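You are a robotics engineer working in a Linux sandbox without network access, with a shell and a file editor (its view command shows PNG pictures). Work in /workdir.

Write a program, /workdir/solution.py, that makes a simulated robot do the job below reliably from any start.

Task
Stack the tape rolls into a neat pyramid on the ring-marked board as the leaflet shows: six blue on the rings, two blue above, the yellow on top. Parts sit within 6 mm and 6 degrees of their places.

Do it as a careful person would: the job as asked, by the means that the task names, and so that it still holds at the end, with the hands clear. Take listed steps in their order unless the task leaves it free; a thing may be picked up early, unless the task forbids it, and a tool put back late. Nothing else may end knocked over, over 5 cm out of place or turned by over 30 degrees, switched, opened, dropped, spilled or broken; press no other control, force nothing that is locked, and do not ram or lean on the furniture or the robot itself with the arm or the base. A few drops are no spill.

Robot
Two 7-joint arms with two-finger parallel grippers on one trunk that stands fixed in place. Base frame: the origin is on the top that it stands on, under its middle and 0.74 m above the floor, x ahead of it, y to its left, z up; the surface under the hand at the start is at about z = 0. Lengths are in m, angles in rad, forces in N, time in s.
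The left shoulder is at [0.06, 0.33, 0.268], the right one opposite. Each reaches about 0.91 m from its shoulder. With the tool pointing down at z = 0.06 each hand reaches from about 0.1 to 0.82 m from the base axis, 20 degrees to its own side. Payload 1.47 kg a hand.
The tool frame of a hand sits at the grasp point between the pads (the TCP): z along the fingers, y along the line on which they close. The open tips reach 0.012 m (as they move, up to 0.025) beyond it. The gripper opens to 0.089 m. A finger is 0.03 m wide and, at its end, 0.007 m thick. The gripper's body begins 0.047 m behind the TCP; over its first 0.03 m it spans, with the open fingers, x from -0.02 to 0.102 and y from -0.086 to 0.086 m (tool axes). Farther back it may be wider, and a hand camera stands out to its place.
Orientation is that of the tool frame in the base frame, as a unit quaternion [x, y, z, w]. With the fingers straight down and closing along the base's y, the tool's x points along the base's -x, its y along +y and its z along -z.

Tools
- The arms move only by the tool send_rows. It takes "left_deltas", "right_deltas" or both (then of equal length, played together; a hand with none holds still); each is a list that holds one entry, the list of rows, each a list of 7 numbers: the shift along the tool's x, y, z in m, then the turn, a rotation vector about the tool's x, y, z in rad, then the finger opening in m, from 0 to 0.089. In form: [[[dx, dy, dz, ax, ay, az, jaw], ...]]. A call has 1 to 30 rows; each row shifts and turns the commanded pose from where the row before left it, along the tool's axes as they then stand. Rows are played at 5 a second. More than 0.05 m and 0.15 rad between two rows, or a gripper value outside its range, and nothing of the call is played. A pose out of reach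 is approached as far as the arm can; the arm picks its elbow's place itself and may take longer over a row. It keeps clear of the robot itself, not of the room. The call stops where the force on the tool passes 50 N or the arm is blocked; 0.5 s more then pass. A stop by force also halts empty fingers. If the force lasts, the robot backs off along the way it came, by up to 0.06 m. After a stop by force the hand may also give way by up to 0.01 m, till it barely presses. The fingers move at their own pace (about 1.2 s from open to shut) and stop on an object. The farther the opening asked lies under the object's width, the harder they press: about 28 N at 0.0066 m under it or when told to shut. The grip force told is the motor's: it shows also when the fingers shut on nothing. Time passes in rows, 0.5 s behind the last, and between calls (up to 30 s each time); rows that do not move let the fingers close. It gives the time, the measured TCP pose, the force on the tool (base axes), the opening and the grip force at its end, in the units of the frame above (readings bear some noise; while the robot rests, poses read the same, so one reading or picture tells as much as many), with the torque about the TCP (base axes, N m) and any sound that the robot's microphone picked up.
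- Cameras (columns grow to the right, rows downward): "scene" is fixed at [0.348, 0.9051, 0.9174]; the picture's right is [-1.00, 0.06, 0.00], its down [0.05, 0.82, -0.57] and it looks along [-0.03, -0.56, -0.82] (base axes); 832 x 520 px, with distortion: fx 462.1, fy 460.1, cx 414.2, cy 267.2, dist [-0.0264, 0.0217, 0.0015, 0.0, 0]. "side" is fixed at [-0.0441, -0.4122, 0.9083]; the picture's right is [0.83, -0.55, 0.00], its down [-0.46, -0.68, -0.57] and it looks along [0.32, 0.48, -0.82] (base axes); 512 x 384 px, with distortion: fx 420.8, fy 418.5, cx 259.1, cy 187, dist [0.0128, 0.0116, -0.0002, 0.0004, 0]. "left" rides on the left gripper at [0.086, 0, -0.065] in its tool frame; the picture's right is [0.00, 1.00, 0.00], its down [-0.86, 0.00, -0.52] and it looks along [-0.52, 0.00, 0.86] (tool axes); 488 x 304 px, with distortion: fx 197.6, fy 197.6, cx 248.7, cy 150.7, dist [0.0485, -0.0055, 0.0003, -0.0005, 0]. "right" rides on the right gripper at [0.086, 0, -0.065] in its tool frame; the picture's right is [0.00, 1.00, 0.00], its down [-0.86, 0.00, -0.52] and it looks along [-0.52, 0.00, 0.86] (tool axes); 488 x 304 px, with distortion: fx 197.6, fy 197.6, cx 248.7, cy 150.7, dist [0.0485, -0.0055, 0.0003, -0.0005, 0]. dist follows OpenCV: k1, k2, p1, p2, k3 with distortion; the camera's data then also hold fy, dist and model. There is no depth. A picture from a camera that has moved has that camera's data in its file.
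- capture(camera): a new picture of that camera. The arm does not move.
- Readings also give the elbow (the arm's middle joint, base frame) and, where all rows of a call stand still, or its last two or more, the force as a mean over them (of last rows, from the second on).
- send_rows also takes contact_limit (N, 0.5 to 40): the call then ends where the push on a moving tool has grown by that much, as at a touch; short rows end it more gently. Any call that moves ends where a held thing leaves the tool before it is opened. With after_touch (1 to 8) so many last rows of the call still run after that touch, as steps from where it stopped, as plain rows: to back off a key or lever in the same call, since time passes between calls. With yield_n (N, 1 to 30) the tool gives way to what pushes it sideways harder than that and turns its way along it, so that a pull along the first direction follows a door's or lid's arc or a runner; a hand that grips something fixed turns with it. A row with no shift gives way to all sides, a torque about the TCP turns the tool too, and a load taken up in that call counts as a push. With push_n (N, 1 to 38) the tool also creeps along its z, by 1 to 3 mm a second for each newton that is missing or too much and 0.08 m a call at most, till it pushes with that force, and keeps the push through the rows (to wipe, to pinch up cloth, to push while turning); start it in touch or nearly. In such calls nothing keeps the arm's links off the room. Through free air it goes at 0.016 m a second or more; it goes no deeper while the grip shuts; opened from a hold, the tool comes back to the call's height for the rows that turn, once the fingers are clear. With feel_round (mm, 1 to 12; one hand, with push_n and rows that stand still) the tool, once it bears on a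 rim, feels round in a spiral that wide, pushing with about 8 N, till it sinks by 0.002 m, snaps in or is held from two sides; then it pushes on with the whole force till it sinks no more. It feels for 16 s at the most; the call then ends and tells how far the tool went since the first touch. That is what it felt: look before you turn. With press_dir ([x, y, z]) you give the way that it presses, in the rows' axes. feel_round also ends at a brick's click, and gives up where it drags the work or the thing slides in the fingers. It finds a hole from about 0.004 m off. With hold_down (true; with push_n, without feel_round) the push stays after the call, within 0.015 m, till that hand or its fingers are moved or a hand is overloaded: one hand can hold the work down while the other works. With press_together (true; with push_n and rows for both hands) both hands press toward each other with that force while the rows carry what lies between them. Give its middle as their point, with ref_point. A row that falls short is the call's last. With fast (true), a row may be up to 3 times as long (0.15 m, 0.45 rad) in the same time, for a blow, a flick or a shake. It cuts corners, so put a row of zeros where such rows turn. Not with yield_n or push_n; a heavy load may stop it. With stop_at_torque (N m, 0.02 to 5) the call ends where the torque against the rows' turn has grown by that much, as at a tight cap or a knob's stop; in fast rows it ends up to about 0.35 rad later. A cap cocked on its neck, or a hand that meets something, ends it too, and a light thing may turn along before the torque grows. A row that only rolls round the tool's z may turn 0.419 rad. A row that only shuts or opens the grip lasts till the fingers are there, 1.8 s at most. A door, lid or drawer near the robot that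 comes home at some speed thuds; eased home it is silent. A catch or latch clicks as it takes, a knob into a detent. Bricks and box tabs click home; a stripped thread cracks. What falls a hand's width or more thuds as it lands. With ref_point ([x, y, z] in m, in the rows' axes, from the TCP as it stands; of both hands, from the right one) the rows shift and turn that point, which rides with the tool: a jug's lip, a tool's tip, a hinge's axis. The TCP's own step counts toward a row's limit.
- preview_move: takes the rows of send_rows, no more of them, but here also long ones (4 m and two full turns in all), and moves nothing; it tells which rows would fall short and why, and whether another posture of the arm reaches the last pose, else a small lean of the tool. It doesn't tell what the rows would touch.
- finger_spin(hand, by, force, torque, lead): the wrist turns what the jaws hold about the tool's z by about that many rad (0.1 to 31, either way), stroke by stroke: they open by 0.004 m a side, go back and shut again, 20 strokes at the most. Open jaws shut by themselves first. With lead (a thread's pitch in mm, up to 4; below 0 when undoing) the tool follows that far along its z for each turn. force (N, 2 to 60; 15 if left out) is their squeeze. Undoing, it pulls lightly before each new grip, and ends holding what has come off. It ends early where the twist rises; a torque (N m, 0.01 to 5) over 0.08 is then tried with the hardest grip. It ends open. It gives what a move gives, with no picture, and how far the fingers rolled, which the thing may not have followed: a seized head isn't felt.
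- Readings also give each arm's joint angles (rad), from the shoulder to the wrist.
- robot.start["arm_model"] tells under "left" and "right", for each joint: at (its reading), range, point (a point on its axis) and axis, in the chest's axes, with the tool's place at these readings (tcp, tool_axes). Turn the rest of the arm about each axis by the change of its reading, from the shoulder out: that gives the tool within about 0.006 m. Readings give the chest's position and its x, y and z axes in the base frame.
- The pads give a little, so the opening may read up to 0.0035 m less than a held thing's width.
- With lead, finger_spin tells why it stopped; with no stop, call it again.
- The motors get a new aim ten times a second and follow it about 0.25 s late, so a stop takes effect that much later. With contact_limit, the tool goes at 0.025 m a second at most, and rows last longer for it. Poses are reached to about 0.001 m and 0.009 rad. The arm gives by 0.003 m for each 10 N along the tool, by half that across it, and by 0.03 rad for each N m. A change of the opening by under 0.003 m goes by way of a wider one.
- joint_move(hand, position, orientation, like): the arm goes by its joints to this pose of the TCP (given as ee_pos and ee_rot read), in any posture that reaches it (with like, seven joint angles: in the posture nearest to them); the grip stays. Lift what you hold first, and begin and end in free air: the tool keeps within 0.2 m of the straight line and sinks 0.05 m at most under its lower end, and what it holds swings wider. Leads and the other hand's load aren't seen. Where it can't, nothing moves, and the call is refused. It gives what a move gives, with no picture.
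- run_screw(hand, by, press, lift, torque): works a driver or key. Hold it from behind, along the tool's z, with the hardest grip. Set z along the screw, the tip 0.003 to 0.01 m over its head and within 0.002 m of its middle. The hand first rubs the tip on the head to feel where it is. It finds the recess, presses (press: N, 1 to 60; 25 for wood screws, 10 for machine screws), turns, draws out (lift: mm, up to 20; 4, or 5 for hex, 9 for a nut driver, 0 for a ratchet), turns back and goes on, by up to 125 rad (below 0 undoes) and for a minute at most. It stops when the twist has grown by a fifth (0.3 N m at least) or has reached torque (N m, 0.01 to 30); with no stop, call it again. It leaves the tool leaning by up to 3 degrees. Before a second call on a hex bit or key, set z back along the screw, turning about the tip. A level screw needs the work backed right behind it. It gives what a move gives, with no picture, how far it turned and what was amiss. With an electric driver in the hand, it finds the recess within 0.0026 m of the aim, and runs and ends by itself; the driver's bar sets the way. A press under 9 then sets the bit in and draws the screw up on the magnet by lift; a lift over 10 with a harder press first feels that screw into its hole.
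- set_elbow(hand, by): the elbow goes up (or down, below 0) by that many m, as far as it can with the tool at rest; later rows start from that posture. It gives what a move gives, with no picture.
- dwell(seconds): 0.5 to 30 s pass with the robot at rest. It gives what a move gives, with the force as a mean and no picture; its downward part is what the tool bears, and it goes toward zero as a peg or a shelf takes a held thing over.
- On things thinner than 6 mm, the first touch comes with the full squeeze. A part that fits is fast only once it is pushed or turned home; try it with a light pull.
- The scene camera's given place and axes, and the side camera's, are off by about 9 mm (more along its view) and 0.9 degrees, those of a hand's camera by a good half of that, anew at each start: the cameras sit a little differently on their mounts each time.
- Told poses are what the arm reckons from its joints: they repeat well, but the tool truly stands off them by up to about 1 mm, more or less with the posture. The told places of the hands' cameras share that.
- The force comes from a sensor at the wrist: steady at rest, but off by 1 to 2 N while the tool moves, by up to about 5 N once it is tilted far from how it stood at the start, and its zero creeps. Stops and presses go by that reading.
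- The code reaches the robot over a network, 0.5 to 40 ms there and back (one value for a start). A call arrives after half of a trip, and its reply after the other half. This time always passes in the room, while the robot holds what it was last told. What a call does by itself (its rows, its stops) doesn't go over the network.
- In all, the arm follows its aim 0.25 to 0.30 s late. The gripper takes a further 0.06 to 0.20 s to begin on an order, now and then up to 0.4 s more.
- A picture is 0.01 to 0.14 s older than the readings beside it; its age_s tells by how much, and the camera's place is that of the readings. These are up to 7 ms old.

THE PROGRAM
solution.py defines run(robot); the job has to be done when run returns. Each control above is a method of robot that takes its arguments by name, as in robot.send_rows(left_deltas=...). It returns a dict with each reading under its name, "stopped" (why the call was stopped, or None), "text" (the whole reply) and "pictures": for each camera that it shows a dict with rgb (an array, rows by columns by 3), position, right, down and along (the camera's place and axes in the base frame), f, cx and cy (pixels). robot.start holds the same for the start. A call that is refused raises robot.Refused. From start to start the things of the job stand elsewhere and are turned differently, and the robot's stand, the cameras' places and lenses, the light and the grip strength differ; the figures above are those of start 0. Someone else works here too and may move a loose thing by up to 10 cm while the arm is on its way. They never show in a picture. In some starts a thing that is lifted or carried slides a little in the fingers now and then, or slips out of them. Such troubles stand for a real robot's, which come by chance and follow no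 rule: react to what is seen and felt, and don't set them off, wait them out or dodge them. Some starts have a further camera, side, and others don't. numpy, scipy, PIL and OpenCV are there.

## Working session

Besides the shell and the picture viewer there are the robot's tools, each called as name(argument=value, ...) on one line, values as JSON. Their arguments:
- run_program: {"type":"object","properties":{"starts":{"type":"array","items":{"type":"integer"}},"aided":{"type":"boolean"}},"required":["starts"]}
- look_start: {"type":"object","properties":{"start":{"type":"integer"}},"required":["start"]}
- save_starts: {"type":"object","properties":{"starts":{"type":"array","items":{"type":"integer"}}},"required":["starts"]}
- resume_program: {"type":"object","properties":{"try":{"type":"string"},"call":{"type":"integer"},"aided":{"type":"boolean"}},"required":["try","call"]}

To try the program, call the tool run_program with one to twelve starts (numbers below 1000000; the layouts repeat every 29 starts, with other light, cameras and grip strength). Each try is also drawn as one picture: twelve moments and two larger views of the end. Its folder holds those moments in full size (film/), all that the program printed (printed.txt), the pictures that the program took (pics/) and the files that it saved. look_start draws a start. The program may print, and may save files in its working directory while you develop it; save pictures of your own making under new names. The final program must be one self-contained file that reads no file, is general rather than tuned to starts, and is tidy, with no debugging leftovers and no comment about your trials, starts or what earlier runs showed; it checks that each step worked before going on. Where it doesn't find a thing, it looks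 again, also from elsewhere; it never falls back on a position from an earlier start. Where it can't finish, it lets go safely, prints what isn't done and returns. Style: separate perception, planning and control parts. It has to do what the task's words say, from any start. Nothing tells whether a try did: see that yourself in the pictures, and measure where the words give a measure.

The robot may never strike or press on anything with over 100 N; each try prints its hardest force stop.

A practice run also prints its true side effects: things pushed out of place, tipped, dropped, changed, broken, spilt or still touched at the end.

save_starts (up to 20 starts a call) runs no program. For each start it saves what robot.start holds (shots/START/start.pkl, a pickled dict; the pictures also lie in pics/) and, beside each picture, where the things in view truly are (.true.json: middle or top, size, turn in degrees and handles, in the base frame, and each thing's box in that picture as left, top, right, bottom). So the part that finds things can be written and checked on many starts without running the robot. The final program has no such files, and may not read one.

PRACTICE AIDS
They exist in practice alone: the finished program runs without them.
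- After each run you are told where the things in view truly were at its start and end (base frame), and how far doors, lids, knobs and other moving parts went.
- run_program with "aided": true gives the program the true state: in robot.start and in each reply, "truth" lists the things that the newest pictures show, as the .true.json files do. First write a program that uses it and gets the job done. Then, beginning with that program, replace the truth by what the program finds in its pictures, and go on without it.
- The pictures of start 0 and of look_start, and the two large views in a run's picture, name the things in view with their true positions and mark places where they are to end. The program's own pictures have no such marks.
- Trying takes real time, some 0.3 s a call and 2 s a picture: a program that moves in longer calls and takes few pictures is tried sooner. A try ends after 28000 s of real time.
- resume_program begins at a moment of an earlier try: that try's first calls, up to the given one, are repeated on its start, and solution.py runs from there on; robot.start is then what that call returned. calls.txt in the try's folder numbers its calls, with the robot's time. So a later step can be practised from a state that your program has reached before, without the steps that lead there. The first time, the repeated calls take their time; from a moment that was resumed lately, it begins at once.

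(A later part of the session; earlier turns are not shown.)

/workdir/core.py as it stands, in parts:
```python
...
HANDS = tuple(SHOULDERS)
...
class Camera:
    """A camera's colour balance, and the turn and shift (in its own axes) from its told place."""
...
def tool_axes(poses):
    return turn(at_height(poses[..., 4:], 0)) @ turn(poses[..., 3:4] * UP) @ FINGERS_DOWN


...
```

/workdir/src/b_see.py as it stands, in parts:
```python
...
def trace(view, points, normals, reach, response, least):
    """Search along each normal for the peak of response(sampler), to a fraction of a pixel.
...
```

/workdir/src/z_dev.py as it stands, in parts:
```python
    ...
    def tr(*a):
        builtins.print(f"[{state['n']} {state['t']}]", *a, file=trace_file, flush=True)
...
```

run_program(starts=[1,2,3,4,5,6], aided=true)

```text
start 1: the program ran to its end; ended at 373 s after 214 calls; force stops 0; side effects: none; picture: runs/007_start1/film.png
truly, at the start (base frame, m): ring-marked board middle [0.314, 0.246, 0.009], turned -90.0 degrees; tape roll middle [0.09, 0.463, 0.025], turned 93.0 degrees; tape roll middle [0.176, -0.033, 0.025], turned -21.0 degrees; tape roll middle [0.086, 0.614, 0.025], turned -103.0 degrees; tape roll middle [0.235, -0.192, 0.025], turned -38.0 degrees; tape roll middle [0.274, 0.534, 0.025], turned 84.0 degrees; tape roll middle [0.433, -0.023, 0.025], turned 168.0 degrees; tape roll middle [0.269, 0.677, 0.025], turned -23.0 degrees; tape roll middle [0.568, -0.055, 0.025], turned 21.0 degrees; tape roll middle [0.424, -0.23, 0.025], turned 15.0 degrees; leaflet middle [0.576, 0.295, 0.133], turned -85.0 degrees
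truly, at the end (base frame, m): ring-marked board middle [0.314, 0.246, 0.009], turned -90.0 degrees; tape roll middle [0.315, 0.298, 0.093], turned 6.0 degrees; tape roll middle [0.264, 0.143, 0.043], turned -127.0 degrees; tape roll middle [0.262, 0.348, 0.043], turned 145.0 degrees; tape roll middle [0.314, 0.195, 0.093], turned 9.0 degrees; tape roll middle [0.364, 0.247, 0.043], turned 26.0 degrees; tape roll middle [0.263, 0.246, 0.043], turned -135.0 degrees; tape roll middle [0.362, 0.347, 0.043], turned -50.0 degrees; tape roll middle [0.365, 0.145, 0.043], turned 25.0 degrees; tape roll middle [0.313, 0.245, 0.143], turned 57.0 degrees; clamp disc middle [0.32, -0.74, 0.007], turned -90.0 degrees; filter wheel middle [0.32, -0.875, 0.009], turned -65.0 degrees
[60 110.5] Set down: blue roll, back row, at +0.000 m along the board, 0.3 mm off.
[76 138.1] Set down: blue roll, back row, at -0.102 m along the board, 1.7 mm off.
[92 166.6] Set down: blue roll, back row, at +0.102 m along the board, 0.4 mm off.
[108 192.2] Set down: blue roll, front row, at +0.000 m along the board, 1.2 mm off.
[124 221.1] Set down: blue roll, front row, at -0.102 m along the board, 0.1 mm off.
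[140 249.4] Set down: blue roll, front row, at +0.102 m along the board, 1.4 mm off.
[174 300.8] Set down: blue roll, second layer, at -0.051 m along the board, 1.9 mm off.
[190 330.2] Set down: blue roll, second layer, at +0.051 m along the board, 0.2 mm off.
[209 363.3] Set down: yellow roll, top, at +0.000 m along the board, 1.6 mm off.
[212 366.8] The pyramid stands.

start 2: the program ran to its end; ended at 363 s after 201 calls; force stops 0; side effects: none; picture: runs/007_start2/film.png
truly, at the start (base frame, m): ring-marked board middle [0.38, 0.212, 0.009], turned -87.0 degrees; tape roll middle [0.334, 0.473, 0.025], turned -80.0 degrees; tape roll middle [0.166, -0.023, 0.025], turned -67.0 degrees; tape roll middle [0.062, 0.514, 0.025], turned -141.0 degrees; tape roll middle [0.224, -0.175, 0.025], turned -16.0 degrees; tape roll middle [0.472, 0.513, 0.025], turned 95.0 degrees; tape roll middle [0.373, -0.081, 0.025], turned 166.0 degrees; tape roll middle [0.395, 0.7, 0.025], turned -17.0 degrees; tape roll middle [0.642, -0.106, 0.025], turned 1.0 degrees; tape roll middle [0.411, -0.257, 0.025], turned -175.0 degrees; leaflet middle [0.667, 0.23, 0.133], turned -90.0 degrees
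truly, at the end (base frame, m): ring-marked board middle [0.38, 0.212, 0.009], turned -87.0 degrees; tape roll middle [0.377, 0.262, 0.093], turned -118.0 degrees; tape roll middle [0.334, 0.106, 0.043], turned 56.0 degrees; tape roll middle [0.324, 0.312, 0.043], turned -162.0 degrees; tape roll middle [0.381, 0.161, 0.093], turned 31.0 degrees; tape roll middle [0.432, 0.215, 0.043], turned 54.0 degrees; tape roll middle [0.328, 0.21, 0.043], turned -163.0 degrees; tape roll middle [0.427, 0.316, 0.043], turned -26.0 degrees; tape roll middle [0.436, 0.115, 0.043], turned 26.0 degrees; tape roll middle [0.378, 0.211, 0.143], turned -136.0 degrees; clamp disc middle [0.37, -0.79, 0.007], turned -90.0 degrees; filter wheel middle [0.37, -0.925, 0.009], turned -65.0 degrees
[57 105.1] Set down: blue roll, back row, at +0.000 m along the board, 1.4 mm off.
[75 140.7] Set down: blue roll, back row, at +0.102 m along the board, 1.8 mm off.
[94 176.5] Set down: blue roll, back row, at -0.102 m along the board, 2.2 mm off.
[110 204.6] Set down: blue roll, front row, at -0.102 m along the board, 1.7 mm off.
[126 231.7] Set down: blue roll, front row, at +0.000 m along the board, 0.5 mm off.
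[142 259.1] Set down: blue roll, front row, at +0.102 m along the board, 1.4 mm off.
[161 291.3] Set down: blue roll, second layer, at +0.051 m along the board, 0.4 mm off.
[177 317.1] Set down: blue roll, second layer, at -0.051 m along the board, 0.7 mm off.
[196 352.3] Set down: yellow roll, top, at +0.000 m along the board, 0.7 mm off.
[199 356.1] The pyramid stands.

start 3: the program ran to its end; ended at 379 s after 208 calls; force stops 0; side effects: none; picture: runs/007_start3/film.png
truly, at the start (base frame, m): ring-marked board middle [0.345, 0.204, 0.009], turned -98.0 degrees; tape roll middle [0.214, 0.484, 0.025], turned -90.0 degrees; tape roll middle [0.194, -0.091, 0.025], turned 8.0 degrees; tape roll middle [0.278, 0.689, 0.025], turned -165.0 degrees; tape roll middle [0.195, -0.269, 0.025], turned 177.0 degrees; tape roll middle [0.372, 0.499, 0.025], turned -161.0 degrees; tape roll middle [0.346, -0.089, 0.025], turned 56.0 degrees; tape roll middle [0.469, 0.652, 0.025], turned 145.0 degrees; tape roll middle [0.563, -0.217, 0.025], turned -72.0 degrees; tape roll middle [0.392, -0.266, 0.025], turned -81.0 degrees; leaflet middle [0.661, 0.172, 0.133], turned -90.0 degrees
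truly, at the end (base frame, m): ring-marked board middle [0.345, 0.204, 0.009], turned -98.0 degrees; tape roll middle [0.353, 0.256, 0.093], turned -152.0 degrees; tape roll middle [0.337, 0.153, 0.093], turned 83.0 degrees; tape roll middle [0.309, 0.314, 0.043], turned 157.0 degrees; tape roll middle [0.279, 0.112, 0.043], turned -71.0 degrees; tape roll middle [0.397, 0.199, 0.043], turned 145.0 degrees; tape roll middle [0.294, 0.212, 0.043], turned 109.0 degrees; tape roll middle [0.41, 0.3, 0.043], turned 113.0 degrees; tape roll middle [0.381, 0.096, 0.043], turned -83.0 degrees; tape roll middle [0.343, 0.205, 0.143], turned -39.0 degrees; clamp disc middle [0.37, -0.79, 0.007], turned -90.0 degrees; filter wheel middle [0.37, -0.925, 0.009], turned -65.0 degrees
[57 100.9] Set down: blue roll, back row, at +0.000 m along the board, 2.8 mm off.
[73 128.6] Set down: blue roll, back row, at -0.102 m along the board, 2.4 mm off.
[91 161.6] Set down: blue roll, back row, at +0.102 m along the board, 0.4 mm off.
[107 190.2] Set down: blue roll, front row, at +0.102 m along the board, 1.6 mm off.
[126 225.8] Set down: blue roll, front row, at -0.102 m along the board, 2.2 mm off.
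[145 260.7] Set down: blue roll, front row, at +0.000 m along the board, 0.7 mm off.
[168 308.8] Set down: blue roll, second layer, at -0.051 m along the board, 2.3 mm off.
[184 336.2] Set down: blue roll, second layer, at +0.051 m along the board, 2.0 mm off.
[203 368.6] Set down: yellow roll, top, at +0.000 m along the board, 0.5 mm off.
[206 372.1] The pyramid stands.

start 4: the program ran to its end; ended at 361 s after 203 calls; force stops 0; side effects: none; picture: runs/007_start4/film.png
truly, at the start (base frame, m): ring-marked board middle [0.355, 0.25, 0.009], turned -90.0 degrees; tape roll middle [0.193, 0.512, 0.025], turned -91.0 degrees; tape roll middle [0.166, -0.014, 0.025], turned 35.0 degrees; tape roll middle [0.252, 0.669, 0.025], turned -34.0 degrees; tape roll middle [0.263, -0.16, 0.025], turned 78.0 degrees; tape roll middle [0.464, 0.511, 0.025], turned 120.0 degrees; tape roll middle [0.394, -0.011, 0.025], turned 20.0 degrees; tape roll middle [0.516, 0.744, 0.025], turned -134.0 degrees; tape roll middle [0.68, -0.074, 0.025], turned 125.0 degrees; tape roll middle [0.411, -0.176, 0.025], turned -54.0 degrees; leaflet middle [0.655, 0.237, 0.133], turned -87.0 degrees
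truly, at the end (base frame, m): ring-marked board middle [0.355, 0.25, 0.009], turned -90.0 degrees; tape roll middle [0.357, 0.302, 0.093], turned -154.0 degrees; tape roll middle [0.354, 0.2, 0.093], turned 34.0 degrees; tape roll middle [0.303, 0.353, 0.043], turned -105.0 degrees; tape roll middle [0.303, 0.147, 0.043], turned 79.0 degrees; tape roll middle [0.405, 0.25, 0.043], turned 88.0 degrees; tape roll middle [0.305, 0.25, 0.043], turned 108.0 degrees; tape roll middle [0.404, 0.353, 0.043], turned -171.0 degrees; tape roll middle [0.405, 0.15, 0.043], turned 147.0 degrees; tape roll middle [0.353, 0.251, 0.143], turned -11.0 degrees; clamp disc middle [0.37, -0.74, 0.007], turned -90.0 degrees; filter wheel middle [0.37, -0.875, 0.009], turned -65.0 degrees
[58 105.0] Set down: blue roll, back row, at +0.000 m along the board, 0.7 mm off.
[77 141.7] Set down: blue roll, back row, at +0.102 m along the board, 1.8 mm off.
[96 177.9] Set down: blue roll, back row, at -0.102 m along the board, 1.7 mm off.
[112 204.2] Set down: blue roll, front row, at -0.102 m along the board, 0.3 mm off.
[128 231.9] Set down: blue roll, front row, at +0.000 m along the board, 1.5 mm off.
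[144 258.4] Set down: blue roll, front row, at +0.102 m along the board, 1.0 mm off.
[163 289.8] Set down: blue roll, second layer, at -0.051 m along the board, 2.2 mm off.
[179 317.2] Set down: blue roll, second layer, at +0.051 m along the board, 0.6 mm off.
[198 351.8] Set down: yellow roll, top, at +0.000 m along the board, 1.3 mm off.
[201 355.1] The pyramid stands.

start 5: the program ran to its end; ended at 422 s after 252 calls; force stops 0; side effects: none; picture: runs/007_start5/film.png
truly, at the start (base frame, m): ring-marked board middle [0.349, 0.21, 0.009], turned -87.0 degrees; tape roll middle [0.266, 0.476, 0.025], turned -114.0 degrees; tape roll middle [0.249, -0.102, 0.025], turned -28.0 degrees; tape roll middle [0.228, 0.664, 0.025], turned -81.0 degrees; tape roll middle [0.215, -0.281, 0.025], turned -30.0 degrees; tape roll middle [0.431, 0.491, 0.025], turned 96.0 degrees; tape roll middle [0.418, -0.103, 0.025], turned -99.0 degrees; tape roll middle [0.387, 0.695, 0.025], turned -13.0 degrees; tape roll middle [0.559, -0.107, 0.025], turned 38.0 degrees; tape roll middle [0.347, -0.28, 0.025], turned 0.0 degrees; leaflet middle [0.632, 0.257, 0.133], turned -82.0 degrees
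truly, at the end (base frame, m): ring-marked board middle [0.349, 0.21, 0.009], turned -87.0 degrees; tape roll middle [0.346, 0.259, 0.093], turned -140.0 degrees; tape roll middle [0.304, 0.103, 0.043], turned -12.0 degrees; tape roll middle [0.291, 0.309, 0.043], turned -124.0 degrees; tape roll middle [0.349, 0.158, 0.093], turned 16.0 degrees; tape roll middle [0.398, 0.213, 0.043], turned 57.0 degrees; tape roll middle [0.298, 0.206, 0.043], turned -58.0 degrees; tape roll middle [0.393, 0.315, 0.043], turned -57.0 degrees; tape roll middle [0.406, 0.11, 0.043], turned -53.0 degrees; tape roll middle [0.348, 0.208, 0.143], turned 42.0 degrees; clamp disc middle [0.37, -0.79, 0.007], turned -90.0 degrees; filter wheel middle [0.37, -0.925, 0.009], turned -65.0 degrees
[57 101.1] Set down: blue roll, back row, at +0.000 m along the board, 0.8 mm off.
[73 128.6] Set down: blue roll, back row, at +0.102 m along the board, 1.3 mm off.
[89 158.5] Set down: blue roll, back row, at -0.102 m along the board, 0.4 mm off.
[109 191.1] Set down: blue roll, front row, at -0.102 m along the board, 4.3 mm off.
[129 217.4] Set down: blue roll, front row, at -0.102 m along the board, 4.2 mm off.
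[145 239.1] Set down: blue roll, front row, at -0.102 m along the board, 0.4 mm off.
[161 267.1] Set down: blue roll, front row, at +0.000 m along the board, 1.6 mm off.
[177 292.1] Set down: blue roll, front row, at +0.102 m along the board, 2.4 mm off.
[196 325.3] Set down: blue roll, second layer, at +0.051 m along the board, 2.7 mm off.
[212 352.3] Set down: blue roll, second layer, at -0.051 m along the board, 3.4 mm off.
[228 376.2] Set down: blue roll, second layer, at -0.051 m along the board, 1.8 mm off.
[247 412.8] Set down: yellow roll, top, at +0.000 m along the board, 2.3 mm off.
[250 415.8] The pyramid stands.

start 6: the program ran to its end; ended at 630 s after 393 calls; force stops 0; side effects: none; picture: runs/007_start6/film.png
truly, at the start (base frame, m): ring-marked board middle [0.289, 0.263, 0.009], turned -89.0 degrees; tape roll middle [0.104, 0.56, 0.025], turned 177.0 degrees; tape roll middle [0.247, -0.057, 0.025], turned -50.0 degrees; tape roll middle [0.21, 0.688, 0.025], turned -168.0 degrees; tape roll middle [0.289, -0.257, 0.025], turned -171.0 degrees; tape roll middle [0.328, 0.533, 0.025], turned 118.0 degrees; tape roll middle [0.406, -0.021, 0.025], turned -53.0 degrees; tape roll middle [0.426, 0.707, 0.025], turned 17.0 degrees; tape roll middle [0.552, 0.007, 0.025], turned 91.0 degrees; tape roll middle [0.559, -0.16, 0.025], turned -168.0 degrees; leaflet middle [0.595, 0.311, 0.133], turned -88.0 degrees
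truly, at the end (base frame, m): ring-marked board middle [0.289, 0.263, 0.009], turned -89.0 degrees; tape roll middle [0.287, 0.315, 0.093], turned 90.0 degrees; tape roll middle [0.238, 0.262, 0.043], turned 176.0 degrees; tape roll middle [0.235, 0.365, 0.043], turned 99.0 degrees; tape roll middle [0.241, 0.16, 0.043], turned -13.0 degrees; tape roll middle [0.34, 0.263, 0.043], turned 131.0 degrees; tape roll middle [0.291, 0.211, 0.093], turned 41.0 degrees; tape roll middle [0.337, 0.365, 0.043], turned -24.0 degrees; tape roll middle [0.343, 0.16, 0.043], turned 98.0 degrees; tape roll middle [0.29, 0.262, 0.143], turned -81.0 degrees; clamp disc middle [0.32, -0.74, 0.007], turned -90.0 degrees; filter wheel middle [0.32, -0.875, 0.009], turned -65.0 degrees
[61 109.0] Set down: blue roll, back row, at +0.000 m along the board, 2.9 mm off.
[77 135.0] Set down: blue roll, back row, at +0.102 m along the board, 3.9 mm off.
[97 161.4] Set down: blue roll, back row, at +0.102 m along the board, 4.0 mm off.
[113 184.3] Set down: blue roll, back row, at +0.000 m along the board, 1.8 mm off.
[129 206.8] Set down: blue roll, back row, at +0.102 m along the board, 3.0 mm off.
[149 233.8] Set down: blue roll, back row, at +0.000 m along the board, 1.8 mm off.
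[159 251.8] The held roll's rim doesn't show; going by the grip and by touch.
[165 261.8] Set down: blue roll, back row, at -0.102 m along the board, 2.1 mm off.
[175 280.1] The held roll's rim doesn't show; going by the grip and by touch.
[181 289.5] Set down: blue roll, front row, at -0.102 m along the board, 1.3 mm off.
[200 326.7] Set down: blue roll, front row, at +0.000 m along the board, 0.6 mm off.
[216 356.0] Set down: blue roll, front row, at +0.102 m along the board, 1.5 mm off.
[254 415.4] Trying again: the roll doesn't come down to its place.
[291 467.9] Set down: blue roll, front row, at +0.102 m along the board, 1.2 mm off.
[313 500.6] Set down: blue roll, front row, at +0.102 m along the board, 1.0 mm off.
[353 557.8] Set down: blue roll, second layer, at -0.051 m along the board, 1.1 mm off.
[369 585.8] Set down: blue roll, second layer, at +0.051 m along the board, 2.7 mm off.
[388 621.0] Set down: yellow roll, top, at +0.000 m along the board, 2.8 mm off.
[391 624.2] The pyramid stands.
```

```bash
ls /workdir/runs
```

```text
003_start0
004_start15
005_start0
006_start0
007_start1
007_start2
007_start3
007_start4
007_start5
007_start6
```

```bash
cd /workdir && python3 - <<'EOF'
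import pickle
D=pickle.load(open('runs/007_start6/log.pkl','rb'))
print(D['calls'][20][3][:3]); print(D['mounts'], D['board'])
EOF
cat > tr.sh <<'EOF'
#!/bin/bash
# tr.sh run from to
sed 's/np.float64//g; s/array//g; s/stopped in row/STOP/; s/the force on the tool changed by as much as was asked.*/touch/' runs/$1/trace.txt | awk -v a=$2 -v b=$3 '{n=substr($1,2)+0} n>=a && n<=b' | grep -v '>> measure_held' | sed -E 's/\[(-?[0-9.]+, ){6}-?[0-9.]+\]//' | cut -c1-${4:-170}
EOF
chmod +x tr.sh; ./tr.sh 007_start6 40 165
```

```text
[{'name': 'ring-marked board', 'centre': [0.289, 0.263, 0.009], 'size': [0.36, 0.25, 0.018], 'yaw': -89.0, 'tilt': 0, 'foot_top_z': [0.0, 0.018]}, {'name': 'tape roll', 'centre': [0.104, 0.56, 0.025], 'size': [0.096, 0.096, 0.05], 'yaw': 177.0, 'tilt': 0, 'foot_top_z': [0.0, 0.05]}, {'name': 'tape roll', 'centre': [0.247, -0.057, 0.025], 'size': [0.096, 0.096, 0.05], 'yaw': -50.0, 'tilt': 0, 'foot_top_z': [0.0, 0.05]}]
{'scene': array([0., 0., 0., 0., 0., 0.]), 'right': array([-3.09041678e-03, -2.30491082e-03,  4.29878530e-05,  3.52484883e-03,
       -4.69339198e-03, -1.75987446e-02]), 'left': array([-0.00060806,  0.00141284, -0.00528471, -0.00517442,  0.00124978,
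        0.00874402]), 'side': array([0., 0., 0., 0., 0., 0.])} {'x': np.float64(0.2881519468993899), 'y': np.float64(0.262389810520207), 'yaw': np.float64(-1.555273054583346)}
[41 74.5] right 20 [0.3356, -0.0145, 0.3004] 0.0398 [-0.2, -0.1, 0.1]   
[42 74.5] capture right 12
[42 74.5] world Placement(x=(0.2881519468993899), y=(0.262389810520207), yaw=(-1.555273054583346)) Placement(x=(0.49383067217450494), y=(0.30748171752420006), yaw=(0.0523
[42 74.5] >> carry_out Move(roll=Roll(colour='blue', centre=([0.3295, 0.5312, 0.025 ]), axis=([0., 0., 1.]), error=(0.0010663376797491225)), hand='left', side=1, slot=Slo
[44 79.8] right 18 [0.472, -0.3929, 0.3005] 0.0398 [-0.1, -0.3, 0.2]   
[45 84.0] right 18 [0.2294, -0.713, 0.3007] 0.0398 [-0.1, -0.2, 0.0]   
[47 87.2] left 13 [0.2979, 0.5038, 0.1185] 0.0402 [-0.1, 0.1, 0.0]   
[48 87.2] capture left 13
[49 88.9] left 5 [0.2958, 0.5047, 0.0929] 0.0402 [-0.1, -0.1, 0.4]   
[50 91.9] left 6 [0.2953, 0.5052, 0.0338] 0.0402 [0.1, -0.1, 0.4]   
[51 93.5] left 2 [0.2953, 0.5052, 0.0338] 0.0125 [0.2, -0.1, 0.1]   
[52 95.6] left 8 [0.2953, 0.5051, 0.1188] 0.0125 [-0.1, -0.1, -1.1]   
[54 99.6] left 17 [0.3234, 0.2255, 0.1213] 0.0125 [0.0, -0.1, -0.9]   
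[55 99.6] capture left 14
[55 99.6] held [-0.0031 -0.0413  0.0094] [ 0.016   0.     -0.9999]
[56 101.7] left 5 [0.3262, 0.2237, 0.1216] 0.0125 [0.1, 0.1, -1.0]   
[57 105.4] left 8 [0.3251, 0.224, 0.0517] 0.0125 [-0.1, 0.1, -0.2]  STOP 8 (left hand): touch
[58 105.4] capture left 15
[58 105.4] held [-0.003  -0.0413  0.0093] [ 0.0265  0.     -0.9996]
[59 107.0] left 2 [0.3262, 0.2243, 0.0518] 0.03 [0.1, 0.0, 0.3]   
[60 109.0] left 7 [0.3258, 0.2238, 0.1371] 0.03 [0.1, 0.0, 0.1]   
[61 109.0] capture left 16
[61 109.0] PRINT Set down: blue roll, back row, at +0.000 m along the board, 2.9 mm off.
[61 109.0] >> carry_out Move(roll=Roll(colour='blue', centre=([0.5498, 0.0075, 0.025 ]), axis=([0., 0., 1.]), error=(0.001587682179133707)), hand='left', side=1, slot=Slo
[63 113.2] left 15 [0.5282, -0.0297, 0.1194] 0.0402 [0.0, 0.2, 0.4]   
[64 113.2] capture left 17
[65 114.9] left 5 [0.5291, -0.0309, 0.0941] 0.0402 [0.1, 0.0, 0.1]   
[66 117.9] left 6 [0.5298, -0.0296, 0.0345] 0.0402 [0.1, 0.1, 0.1]   
[67 119.7] left 2 [0.5297, -0.0295, 0.0344] 0.0129 [0.0, 0.3, 0.5]   
[68 121.8] left 8 [0.5299, -0.0298, 0.12] 0.0129 [0.1, -0.1, -1.2]   
[70 125.6] left 16 [0.32, 0.1258, 0.1227] 0.0129 [0.1, 0.0, -1.0]   
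[71 125.6] capture left 18
[71 125.6] held [-0.0035 -0.0413  0.0109] [ 0.0164  0.     -0.9999]
[72 127.7] left 5 [0.3232, 0.1234, 0.1224] 0.0129 [0.0, 0.2, -1.0]   
[73 131.4] left 8 [0.3224, 0.1238, 0.0534] 0.0129 [0.1, 0.1, -1.0]  STOP 8 (left hand): touch
[74 131.4] capture left 19
[74 131.4] held [-0.0026 -0.0413  0.0111] [ 0.0307 -0.     -0.9995]
[75 133.0] left 2 [0.3226, 0.1237, 0.0536] 0.03 [0.0, 0.0, 0.3]   
[76 135.0] left 7 [0.323, 0.1242, 0.1386] 0.03 [-0.1, 0.3, 0.2]   
[77 135.0] capture left 20
[77 135.0] PRINT Set down: blue roll, back row, at +0.102 m along the board, 3.9 mm off.
[77 135.0] >> carry_out Move(roll=Roll(colour='blue', centre=([0.3415, 0.1574, 0.043 ]), axis=([0., 0., 1.]), error=(0.0005299706888606012)), hand='left', side=1, slot=Sl
[79 137.0] left 5 [0.3211, 0.122, 0.1371] 0.0402 [0.1, 0.1, 0.0]   
[80 137.0] capture left 21
[81 138.8] left 5 [0.3205, 0.1214, 0.111] 0.0402 [-0.1, 0.1, 0.2]   
[82 141.7] left 6 [0.3207, 0.1214, 0.0516] 0.0402 [-0.1, -0.1, 0.2]   
[83 143.5] left 2 [0.3207, 0.1214, 0.0516] 0.0125 [-0.1, -0.1, 0.2]   
[84 145.6] left 8 [0.3203, 0.1214, 0.1369] 0.0125 [0.4, -0.2, -1.1]   
[86 147.2] left 5 [0.3198, 0.1251, 0.122] 0.0125 [0.0, -0.2, -1.0]   
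[87 147.2] capture left 22
[87 147.2] held [ 0.0001 -0.0413  0.013 ] [-0.083   0.     -0.9966]
[88 149.3] left 5 [0.3208, 0.1247, 0.1223] 0.0125 [0.0, -0.1, -0.8]   
[89 152.9] left 8 [0.3211, 0.1253, 0.055] 0.0125 [0.1, -0.1, -1.0]  STOP 8 (left hand): touch
[90 152.9] capture left 23
[90 152.9] held [-0.0033 -0.0413  0.0088] [ 0.0159  0.     -0.9999]
[91 154.8] left 5 [0.3212, 0.125, 0.0627] 0.0125 [0.0, -0.1, -1.1]   
[92 156.5] left 6 [0.3226, 0.1233, 0.063] 0.0125 [0.2, 0.2, -1.2]   
[93 157.9] left 2 [0.3232, 0.1229, 0.0519] 0.0125 [-0.3, 0.0, 0.0]  STOP 2 (left hand): touch
[94 157.9] capture left 24
[94 157.9] held [-0.0026 -0.0413  0.0092] [ 0.0242 -0.     -0.9997]
[95 159.5] left 2 [0.3225, 0.1239, 0.0518] 0.03 [-0.1, -0.1, 0.3]   
[96 161.4] left 7 [0.3227, 0.1232, 0.1368] 0.03 [0.1, 0.3, 0.2]   
[97 161.4] capture left 25
[97 161.4] PRINT Set down: blue roll, back row, at +0.102 m along the board, 4.0 mm off.
[97 161.4] >> carry_out Move(roll=Roll(colour='blue', centre=([0.3389, 0.2602, 0.043 ]), axis=([0., 0., 1.]), error=(0.000718531172866079)), hand='left', side=-1, slot=Sl
[99 164.4] left 10 [0.3393, 0.3016, 0.1371] 0.0402 [0.1, 0.0, 0.4]   
[100 164.4] capture left 26
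[101 166.2] left 5 [0.3412, 0.3019, 0.1116] 0.0402 [0.2, 0.1, 0.3]   
[102 169.2] left 6 [0.3417, 0.3014, 0.0524] 0.0402 [0.0, 0.1, 0.3]   
[103 171.0] left 2 [0.3416, 0.3014, 0.0524] 0.0125 [0.1, -0.3, 0.2]   
[104 173.1] left 8 [0.3408, 0.3016, 0.1372] 0.0125 [0.1, 0.4, -1.1]   
[106 174.9] left 6 [0.3447, 0.3041, 0.1219] 0.0125 [-0.2, -0.2, -1.1]   
[107 174.9] capture left 27
[107 174.9] held [0.0007 0.0413 0.008 ] [-0.0056  0.     -1.    ]
[108 177.0] left 5 [0.3442, 0.304, 0.1224] 0.0125 [0.0, -0.1, -1.0]   
[109 180.7] left 8 [0.3444, 0.304, 0.0525] 0.0125 [0.0, 0.3, 0.7]  STOP 8 (left hand): touch
[110 180.7] capture left 28
[110 180.7] held [-0.0001  0.0413  0.0083] [ 0.0034  0.     -1.    ]
[111 182.3] left 2 [0.3444, 0.304, 0.0525] 0.03 [0.0, 0.1, 0.2]   
[112 184.3] left 7 [0.3444, 0.3042, 0.1375] 0.03 [0.1, 0.2, 0.1]   
[113 184.3] capture left 29
[113 184.3] PRINT Set down: blue roll, back row, at +0.000 m along the board, 1.8 mm off.
[113 184.3] >> carry_out Move(roll=Roll(colour='blue', centre=([0.3419, 0.1574, 0.043 ]), axis=([0., 0., 1.]), error=(0.0005247653919556309)), hand='left', side=1, slot=S
[115 187.2] left 10 [0.3145, 0.1259, 0.137] 0.0402 [0.1, 0.1, 0.2]   
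[116 187.2] capture left 30
[117 189.2] left 5 [0.3147, 0.126, 0.1112] 0.0402 [0.0, 0.1, 0.3]   
[118 192.2] left 6 [0.3146, 0.126, 0.052] 0.0402 [0.1, 0.2, 0.1]   
[119 193.7] left 2 [0.3146, 0.1259, 0.0521] 0.0125 [0.1, 0.0, 0.3]   
[120 195.9] left 8 [0.3151, 0.1253, 0.1374] 0.0125 [0.1, 0.2, -1.1]   
[122 197.4] left 5 [0.3155, 0.1278, 0.1223] 0.0125 [0.0, 0.2, -1.1]   
[123 197.4] capture left 31
[123 197.4] held [-0.002  -0.0413  0.0096] [ 0.0141 -0.     -0.9999]
[124 199.5] left 5 [0.3166, 0.1272, 0.1218] 0.0125 [0.0, 0.1, -1.3]   
[125 203.2] left 8 [0.317, 0.1269, 0.0522] 0.0125 [0.1, 0.0, -1.1]  STOP 8 (left hand): touch
[126 203.2] capture left 32
[126 203.2] held [-0.0017 -0.0413  0.0092] [ 0.0275  0.     -0.9996]
[127 204.8] left 2 [0.3171, 0.127, 0.0523] 0.03 [0.0, -0.2, 0.1]   
[128 206.8] left 7 [0.3178, 0.1267, 0.1379] 0.03 [0.3, -0.1, 0.1]   
[129 206.8] capture left 33
[129 206.8] PRINT Set down: blue roll, back row, at +0.102 m along the board, 3.0 mm off.
[129 206.8] >> carry_out Move(roll=Roll(colour='blue', centre=([0.3362, 0.2618, 0.043 ]), axis=([0., 0., 1.]), error=(0.0007630208556759306)), hand='left', side=-1, slot=
[131 209.8] left 10 [0.3438, 0.3025, 0.1377] 0.0402 [0.1, -0.1, 0.3]   
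[132 209.8] capture left 34
[133 211.7] left 5 [0.3456, 0.3023, 0.1119] 0.0402 [0.1, 0.1, 0.2]   
[134 214.7] left 6 [0.3451, 0.3026, 0.0523] 0.0402 [0.1, 0.3, 0.4]   
[135 216.2] left 2 [0.3451, 0.3026, 0.0522] 0.0129 [0.2, 0.4, 0.4]   
[136 218.4] left 8 [0.3458, 0.3027, 0.1376] 0.0129 [0.4, -0.2, -1.1]   
[138 220.0] left 5 [0.3502, 0.3035, 0.1224] 0.0129 [0.2, -0.1, -1.3]   
[139 220.0] capture left 35
[139 220.0] held [-0.0005  0.0413  0.0075] [ 0.0089 -0.     -1.    ]
[140 221.9] left 5 [0.3501, 0.3029, 0.1224] 0.0129 [0.1, 0.2, -1.1]   
[141 225.7] left 8 [0.35, 0.303, 0.0523] 0.0129 [0.2, 0.2, -0.9]  STOP 8 (left hand): touch
[142 225.7] capture left 36
[142 225.7] held [-0.0008  0.0413  0.0062] [ 0.0569 -0.     -0.9984]
[143 227.4] left 5 [0.3499, 0.303, 0.0607] 0.0129 [0.1, 0.1, -1.1]   
[144 229.0] left 5 [0.3505, 0.3032, 0.0603] 0.0129 [0.2, 0.0, -0.9]   
[145 230.2] left 2 [0.3501, 0.3027, 0.0523] 0.0129 [0.3, 0.1, -1.1]  STOP 2 (left hand): touch
[146 230.2] capture left 37
[146 230.2] held [-0.0001  0.0413  0.0069] [ 0.0689  0.     -0.9976]
[147 231.8] left 2 [0.3504, 0.3028, 0.0529] 0.03 [-0.1, 0.0, 0.4]   
[148 233.8] left 7 [0.3505, 0.303, 0.1383] 0.03 [0.3, 0.2, 0.1]   
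[149 233.8] capture left 38
[149 233.8] PRINT Set down: blue roll, back row, at +0.000 m along the board, 1.8 mm off.
[149 233.8] >> carry_out Move(roll=Roll(colour='blue', centre=([0.4251, 0.7057, 0.025 ]), axis=([0., 0., 1.]), error=(0.0012601182896265968)), hand='left', side=-1, slot=
[151 238.8] left 19 [0.3984, 0.7373, 0.12] 0.0402 [0.5, 0.0, 0.0]   
[152 238.8] capture left 39
[153 240.6] left 5 [0.3991, 0.7388, 0.0939] 0.0402 [0.3, 0.0, 0.2]   
[154 243.6] left 6 [0.3989, 0.7396, 0.0344] 0.0402 [0.2, 0.0, 0.0]   
[155 245.3] left 2 [0.3993, 0.7385, 0.0344] 0.0129 [-0.2, -0.2, 0.4]   
[156 247.5] left 8 [0.399, 0.7384, 0.1203] 0.0129 [0.1, 0.3, -1.3]   
[158 251.8] left 19 [0.3371, 0.4065, 0.1221] 0.0129 [0.2, 0.2, -1.0]   
[159 251.8] capture left 40
[159 251.8] PRINT The held roll's rim doesn't show; going by the grip and by touch.
[159 251.8] held [0.     0.0413 0.009 ] [-0. -0. -1.]
[160 254.1] left 5 [0.3372, 0.4067, 0.1223] 0.0129 [0.1, 0.2, -1.1]   
[161 257.8] left 8 [0.3372, 0.4067, 0.0526] 0.0129 [0.1, -0.3, 0.7]  STOP 8 (left hand): touch
[162 257.8] capture left 41
[162 257.8] held [0.0001 0.0413 0.0085] [-0.0051  0.     -1.    ]
[163 259.9] left 2 [0.3372, 0.4067, 0.0526] 0.03 [0.3, 0.2, 0.5]   
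[164 261.8] left 7 [0.3367, 0.4068, 0.1373] 0.03 [-0.1, 0.2, -0.1]   
[165 261.8] capture left 42
[165 261.8] PRINT Set down: blue roll, back row, at -0.102 m along the board, 2.1 mm off.
[165 261.8] >> carry_out Move(roll=Roll(colour='blue', centre=([0.2108, 0.6868, 0.025 ]), axis=([0., 0., 1.]), error=(0.0010892252756190453)), hand='left', side=-1, slot=
```

```bash
cd /workdir && cat > ev.py <<'EOF'
import pickle,numpy as np,sys
from core import *
np.set_printoptions(precision=1,suppress=True,linewidth=220)
def load(run):
    D=pickle.load(open(f'runs/{run}/log.pkl','rb'))
    cams={k:Camera(p) for k,p in D['start'].items()}
    for k in D['mounts']: cams[k].mount=D['mounts'][k]
    return D,cams
def true_rolls(t): return np.array([x['centre'] for x in t if x['name']=='tape roll']).reshape(-1,3)
if __name__=='__main__':
  for run in sys.argv[1:]:
    D,cams=load(run); L=D['calls']
    print(run,{k:np.round(v*1e3,1) for k,v in D['mounts'].items() if k in HANDS})
    for i,col,c,a,pose in D['held']:
        n,cam,p,t=L[i]; R=tool_axes(pose); w=pose[:3]+R@c; T=true_rolls(t)
        j=np.linalg.norm(T-w,axis=1).argmin()
        print(' ',i,cam,col[0],'held',c*1e3,'axis',a[0].round(3),'true held',((T[j]-pose[:3])@R)*1e3,'err',((w-T[j])@R)*1e3)
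EOF
python3 ev.py 007_start6 007_start5 | cut -c1-150
```

```text
007_start6 {'right': array([ -3.1,  -2.3,   0. ,   3.5,  -4.7, -17.6]), 'left': array([-0.6,  1.4, -5.3, -5.2,  1.2,  8.7])}
  14 left b held [ -3.1 -41.3   9.4] axis 0.016 true held [ -0.5 -41.5   8.3] err [-2.6  0.2  1.1]
  15 left b held [ -3.  -41.3   9.3] axis 0.027 true held [ -0.6 -40.8   8.8] err [-2.4 -0.5  0.5]
  18 left b held [ -3.5 -41.3  10.9] axis 0.016 true held [ -0.9 -41.3   9.8] err [-2.7  0.   1.1]
  19 left b held [ -2.6 -41.3  11.1] axis 0.031 true held [  0.1 -40.8  10.4] err [-2.7 -0.5  0.7]
  22 left b held [  0.1 -41.3  13. ] axis -0.083 true held [ -0.5 -41.2   8. ] err [ 0.6 -0.1  5. ]
  23 left b held [ -3.3 -41.3   8.8] axis 0.016 true held [  0.1 -40.9   8. ] err [-3.4 -0.4  0.7]
  24 left b held [ -2.6 -41.3   9.2] axis 0.024 true held [  0.5 -40.8   8.9] err [-3.1 -0.5  0.3]
  27 left b held [ 0.7 41.3  8. ] axis -0.006 true held [-0.4 40.5  8.9] err [ 1.1  0.8 -0.9]
  28 left b held [-0.1 41.3  8.3] axis 0.003 true held [-0.1 40.3  9.6] err [-0.   1.  -1.3]
  31 left b held [ -2.  -41.3   9.6] axis 0.014 true held [  0.1 -41.8   9.4] err [-2.1  0.5  0.2]
  32 left b held [ -1.7 -41.3   9.2] axis 0.027 true held [ -0.5 -41.5   9.2] err [-1.2  0.2 -0. ]
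  35 left b held [-0.5 41.3  7.5] axis 0.009 true held [-0.8 40.1  9.4] err [ 0.3  1.2 -1.9]
  36 left b held [-0.8 41.3  6.2] axis 0.057 true held [-0.4 41.5  9.2] err [-0.3 -0.2 -3. ]
  37 left b held [-0.1 41.3  6.9] axis 0.069 true held [ 0.  40.9  8.4] err [-0.1  0.4 -1.5]
  40 left b held [ 0.  41.3  9. ] axis -0.0 true held [-0.2 41.5 10.2] err [ 0.2 -0.2 -1.2]
  41 left b held [ 0.1 41.3  8.5] axis -0.005 true held [-0.1 41.7  9.6] err [ 0.1 -0.4 -1.1]
  44 left b held [ 0.  41.3  9. ] axis -0.0 true held [-0.7 40.9  9.1] err [ 0.7  0.4 -0.1]
  45 left b held [ 0.6 41.3  7.7] axis -0.004 true held [-1.  40.9  8.6] err [ 1.6  0.4 -0.9]
  48 right b held [ -1.1 -41.3   8.7] axis 0.001 true held [ -0.2 -41.7   8.6] err [-0.9  0.4  0.1]
  49 right b held [ -1.  -41.3   8.5] axis 0.003 true held [ -0.5 -41.6   8.6] err [-0.5  0.3 -0.2]
  52 right b held [ -1.6 -41.3  10.4] axis 0.006 true held [  0.2 -41.4   9.8] err [-1.9  0.1  0.7]
  53 right b held [ -1.2 -41.3   9.7] axis 0.011 true held [ -0.2 -40.9   9.2] err [-1.  -0.4  0.5]
  57 left b held [ -2.8 -41.3  10.1] axis 0.021 true held [ -0.8 -41.3   9. ] err [-2.   0.   1.1]
  58 left b held [  0.4 -41.3  14.7] axis -0.092 true held [ -0.1 -41.6   9. ] err [0.6 0.3 5.7]
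  59 left b held [ -3.3 -41.3   9.4] axis 0.034 true held [  0.  -41.3   8.6] err [-3.3  0.   0.8]
  60 left b held [ -0.3 -41.3  14.7] axis -0.071 true held [ -0.4 -41.2   8.4] err [ 0.2 -0.1  6.3]
  61 left b held [ -2.7 -41.3   8.9] axis 0.039 true held [  0.1 -40.9   8.7] err [-2.8 -0.4  0.2]
  62 left b held [  0.9 -41.3  16.1] axis -0.099 true held [  1.  -40.9   9.2] err [-0.1 -0.4  6.9]
  63 left b held [  1.1 -41.3  15.7] axis -0.094 true held [  0.4 -41.1   8.7] err [ 0.8 -0.2  7. ]
  64 left b held [ -2.8 -41.3   9.3] axis 0.053 true held [  0.4 -40.9   8. ] err [-3.3 -0.4  1.4]
  65 left b held [  1.1 -41.3  15. ] axis -0.08 true held [  0.5 -40.5   8.3] err [ 0.6 -0.8  6.7]
  66 left b held [ -2.4 -41.3   9.2] axis 0.056 true held [  0.3 -41.4   8.2] err [-2.7  0.1  0.9]
  67 left b held [ -2.6 -41.3   9. ] axis 0.064 true held [  0.2 -40.1   8.5] err [-2.8 -1.2  0.5]
  70 left b held [ 2.2 41.3  8.3] axis -0.005 true held [ 0.1 42.   9.1] err [ 2.1 -0.7 -0.8]
  71 left b held [ 2.4 41.3  8.4] axis -0.014 true held [ 0.1 41.1  8.7] err [ 2.4  0.2 -0.3]
  76 left b held [ 2.1 41.3  9.2] axis -0.001 true held [-0.  41.1  9. ] err [2.1 0.2 0.2]
  77 left b held [ 1.2 41.3  8.8] axis 0.002 true held [ 0.6 40.7  9. ] err [ 0.6  0.6 -0.1]
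  82 left b held [ 0.8 41.3  5.3] axis 0.069 true held [-0.8 41.4  9.7] err [ 1.5 -0.1 -4.4]
  83 left b held [ 0.9 41.3  5.9] axis 0.063 true held [-0.5 41.7  9.1] err [ 1.3 -0.4 -3.2]
  84 left b held [ 0.6 41.3  5. ] axis 0.081 true held [-0.1 41.8  9.5] err [ 0.7 -0.5 -4.5]
  85 left b held [ 0.8 41.3  5.3] axis 0.073 true held [-0.4 41.7  9. ] err [ 1.3 -0.4 -3.7]
  86 left b held [ 0.7 41.3  5.2] axis 0.079 true held [-0.4 42.   8.7] err [ 1.1 -0.7 -3.4]
  87 left b held [ 2.1 41.3  7.5] axis 0.02 true held [-0.3 41.3  9.3] err [ 2.5 -0.  -1.8]
  90 left b held [ -3.  -41.3  10. ] axis 0.012 true held [ -0.9 -41.8   9. ] err [-2.1  0.5  1. ]
  91 left b held [ -3.1 -41.3   9.5] axis 0.031 true held [ -0.5 -41.4   8.6] err [-2.6  0.1  0.9]
  95 left y held [ -2.1 -41.3  10.3] axis 0.015 true held [ -0.2 -41.8   9.1] err [-1.9  0.5  1.2]
  96 left y held [ -2.  -41.3  10.3] axis 0.019 true held [ -0.2 -42.4  10. ] err [-1.8  1.1  0.3]
007_start5 {'right': array([  2.2,  -0.4,   1.7,   3.1,  -3.2, -17.9]), 'left': array([ 8.3,  6.1, -3.7, -1.5, -0.8, -1.9])}
  13 left b held [ 1.6 41.3  7.9] axis -0.006 true held [ 0.1 41.4  7.9] err [ 1.5 -0.1  0. ]
  14 left b held [ 2.  41.3  7.7] axis -0.012 true held [-0.3 42.   8.7] err [ 2.3 -0.7 -0.9]
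  17 left b held [ 0.8 41.3  8. ] axis 0.002 true held [ 0.2 41.1  7.9] err [0.6 0.2 0. ]
  18 left b held [ 1.2 41.3  8.1] axis 0.007 true held [ 0.8 40.9  8.1] err [ 0.4  0.4 -0. ]
  21 left b held [ 0.9 41.3  7.9] axis -0.001 true held [ 0.2 40.6  8.1] err [ 0.7  0.7 -0.2]
  22 left b held [ 1.3 41.3  7.6] axis 0.009 true held [ 0.1 40.7  7.9] err [ 1.2  0.6 -0.3]
  25 left b held [ 1.  41.3  9.1] axis -0.003 true held [ 0.4 41.1  9.3] err [ 0.6  0.2 -0.2]
  26 left b held [ 5.8 41.3  7. ] axis -0.035 true held [ 0.1 41.   9.1] err [ 5.7  0.3 -2.1]
  27 left b held [ 5.4 41.3  6.9] axis -0.045 true held [-0.2 40.5  9.4] err [ 5.7  0.8 -2.5]
  30 left b held [ 1.6 41.3  8.5] axis 0.001 true held [ 0.6 40.6  8.5] err [1.  0.7 0. ]
  31 left b held [ 5.5 41.3  6.7] axis -0.029 true held [ 0.2 40.5  9. ] err [ 5.3  0.8 -2.2]
  32 left b held [ 6.2 41.3  6.8] axis -0.041 true held [ 0.  41.5  9. ] err [ 6.1 -0.2 -2.1]
  35 left b held [ 1.7 41.3  8.6] axis 0.003 true held [ 0.3 40.3  8.5] err [1.4 1.  0.1]
  36 left b held [ 1.3 41.3  8.5] axis 0.007 true held [ 0.5 41.1  8.8] err [ 0.8  0.2 -0.3]
  39 left b held [  0.3 -41.3  10.4] axis 0.012 true held [  0.6 -41.8   9.8] err [-0.3  0.5  0.6]
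  40 left b held [  0.1 -41.3  10.7] axis 0.022 true held [  0.6 -41.6  10.4] err [-0.4  0.3  0.3]
  43 left b held [ -0.6 -41.3   9.1] axis 0.006 true held [ -0.4 -40.7   8.4] err [-0.1 -0.6  0.7]
  44 left b held [ -0.3 -41.3   9. ] axis 0.015 true held [ -0.2 -40.9   7.6] err [-0.1 -0.4  1.3]
  48 left b held [ 2.3 41.3  8.5] axis -0.01 true held [ 0.2 41.3  8.9] err [ 2.  -0.  -0.5]
  49 left b held [ 2.6 41.3  8.3] axis -0.012 true held [ 0.7 41.7  9.6] err [ 1.9 -0.4 -1.4]
  52 left b held [ -2.  -41.3  10.3] axis 0.016 true held [ -0.1 -41.2   9.3] err [-1.9 -0.1  1.1]
  53 left b held [ -2.  -41.3  10.1] axis 0.043 true held [  0.  -41.4   9.6] err [-2.   0.1  0.5]
  56 left b held [ 1.9 41.3  7.9] axis -0.01 true held [-0.  41.6  9.6] err [ 1.9 -0.3 -1.7]
  57 left b held [ 1.2 41.3  8. ] axis -0.012 true held [-0.1 41.9  9.3] err [ 1.3 -0.6 -1.3]
  61 left y held [ 1.4 41.3  9. ] axis -0.019 true held [-0.3 41.3 10.5] err [ 1.7 -0.  -1.5]
  62 left y held [ 1.3 41.3  8.8] axis -0.019 true held [-0.2 41.4 10.4] err [ 1.6 -0.1 -1.6]
```

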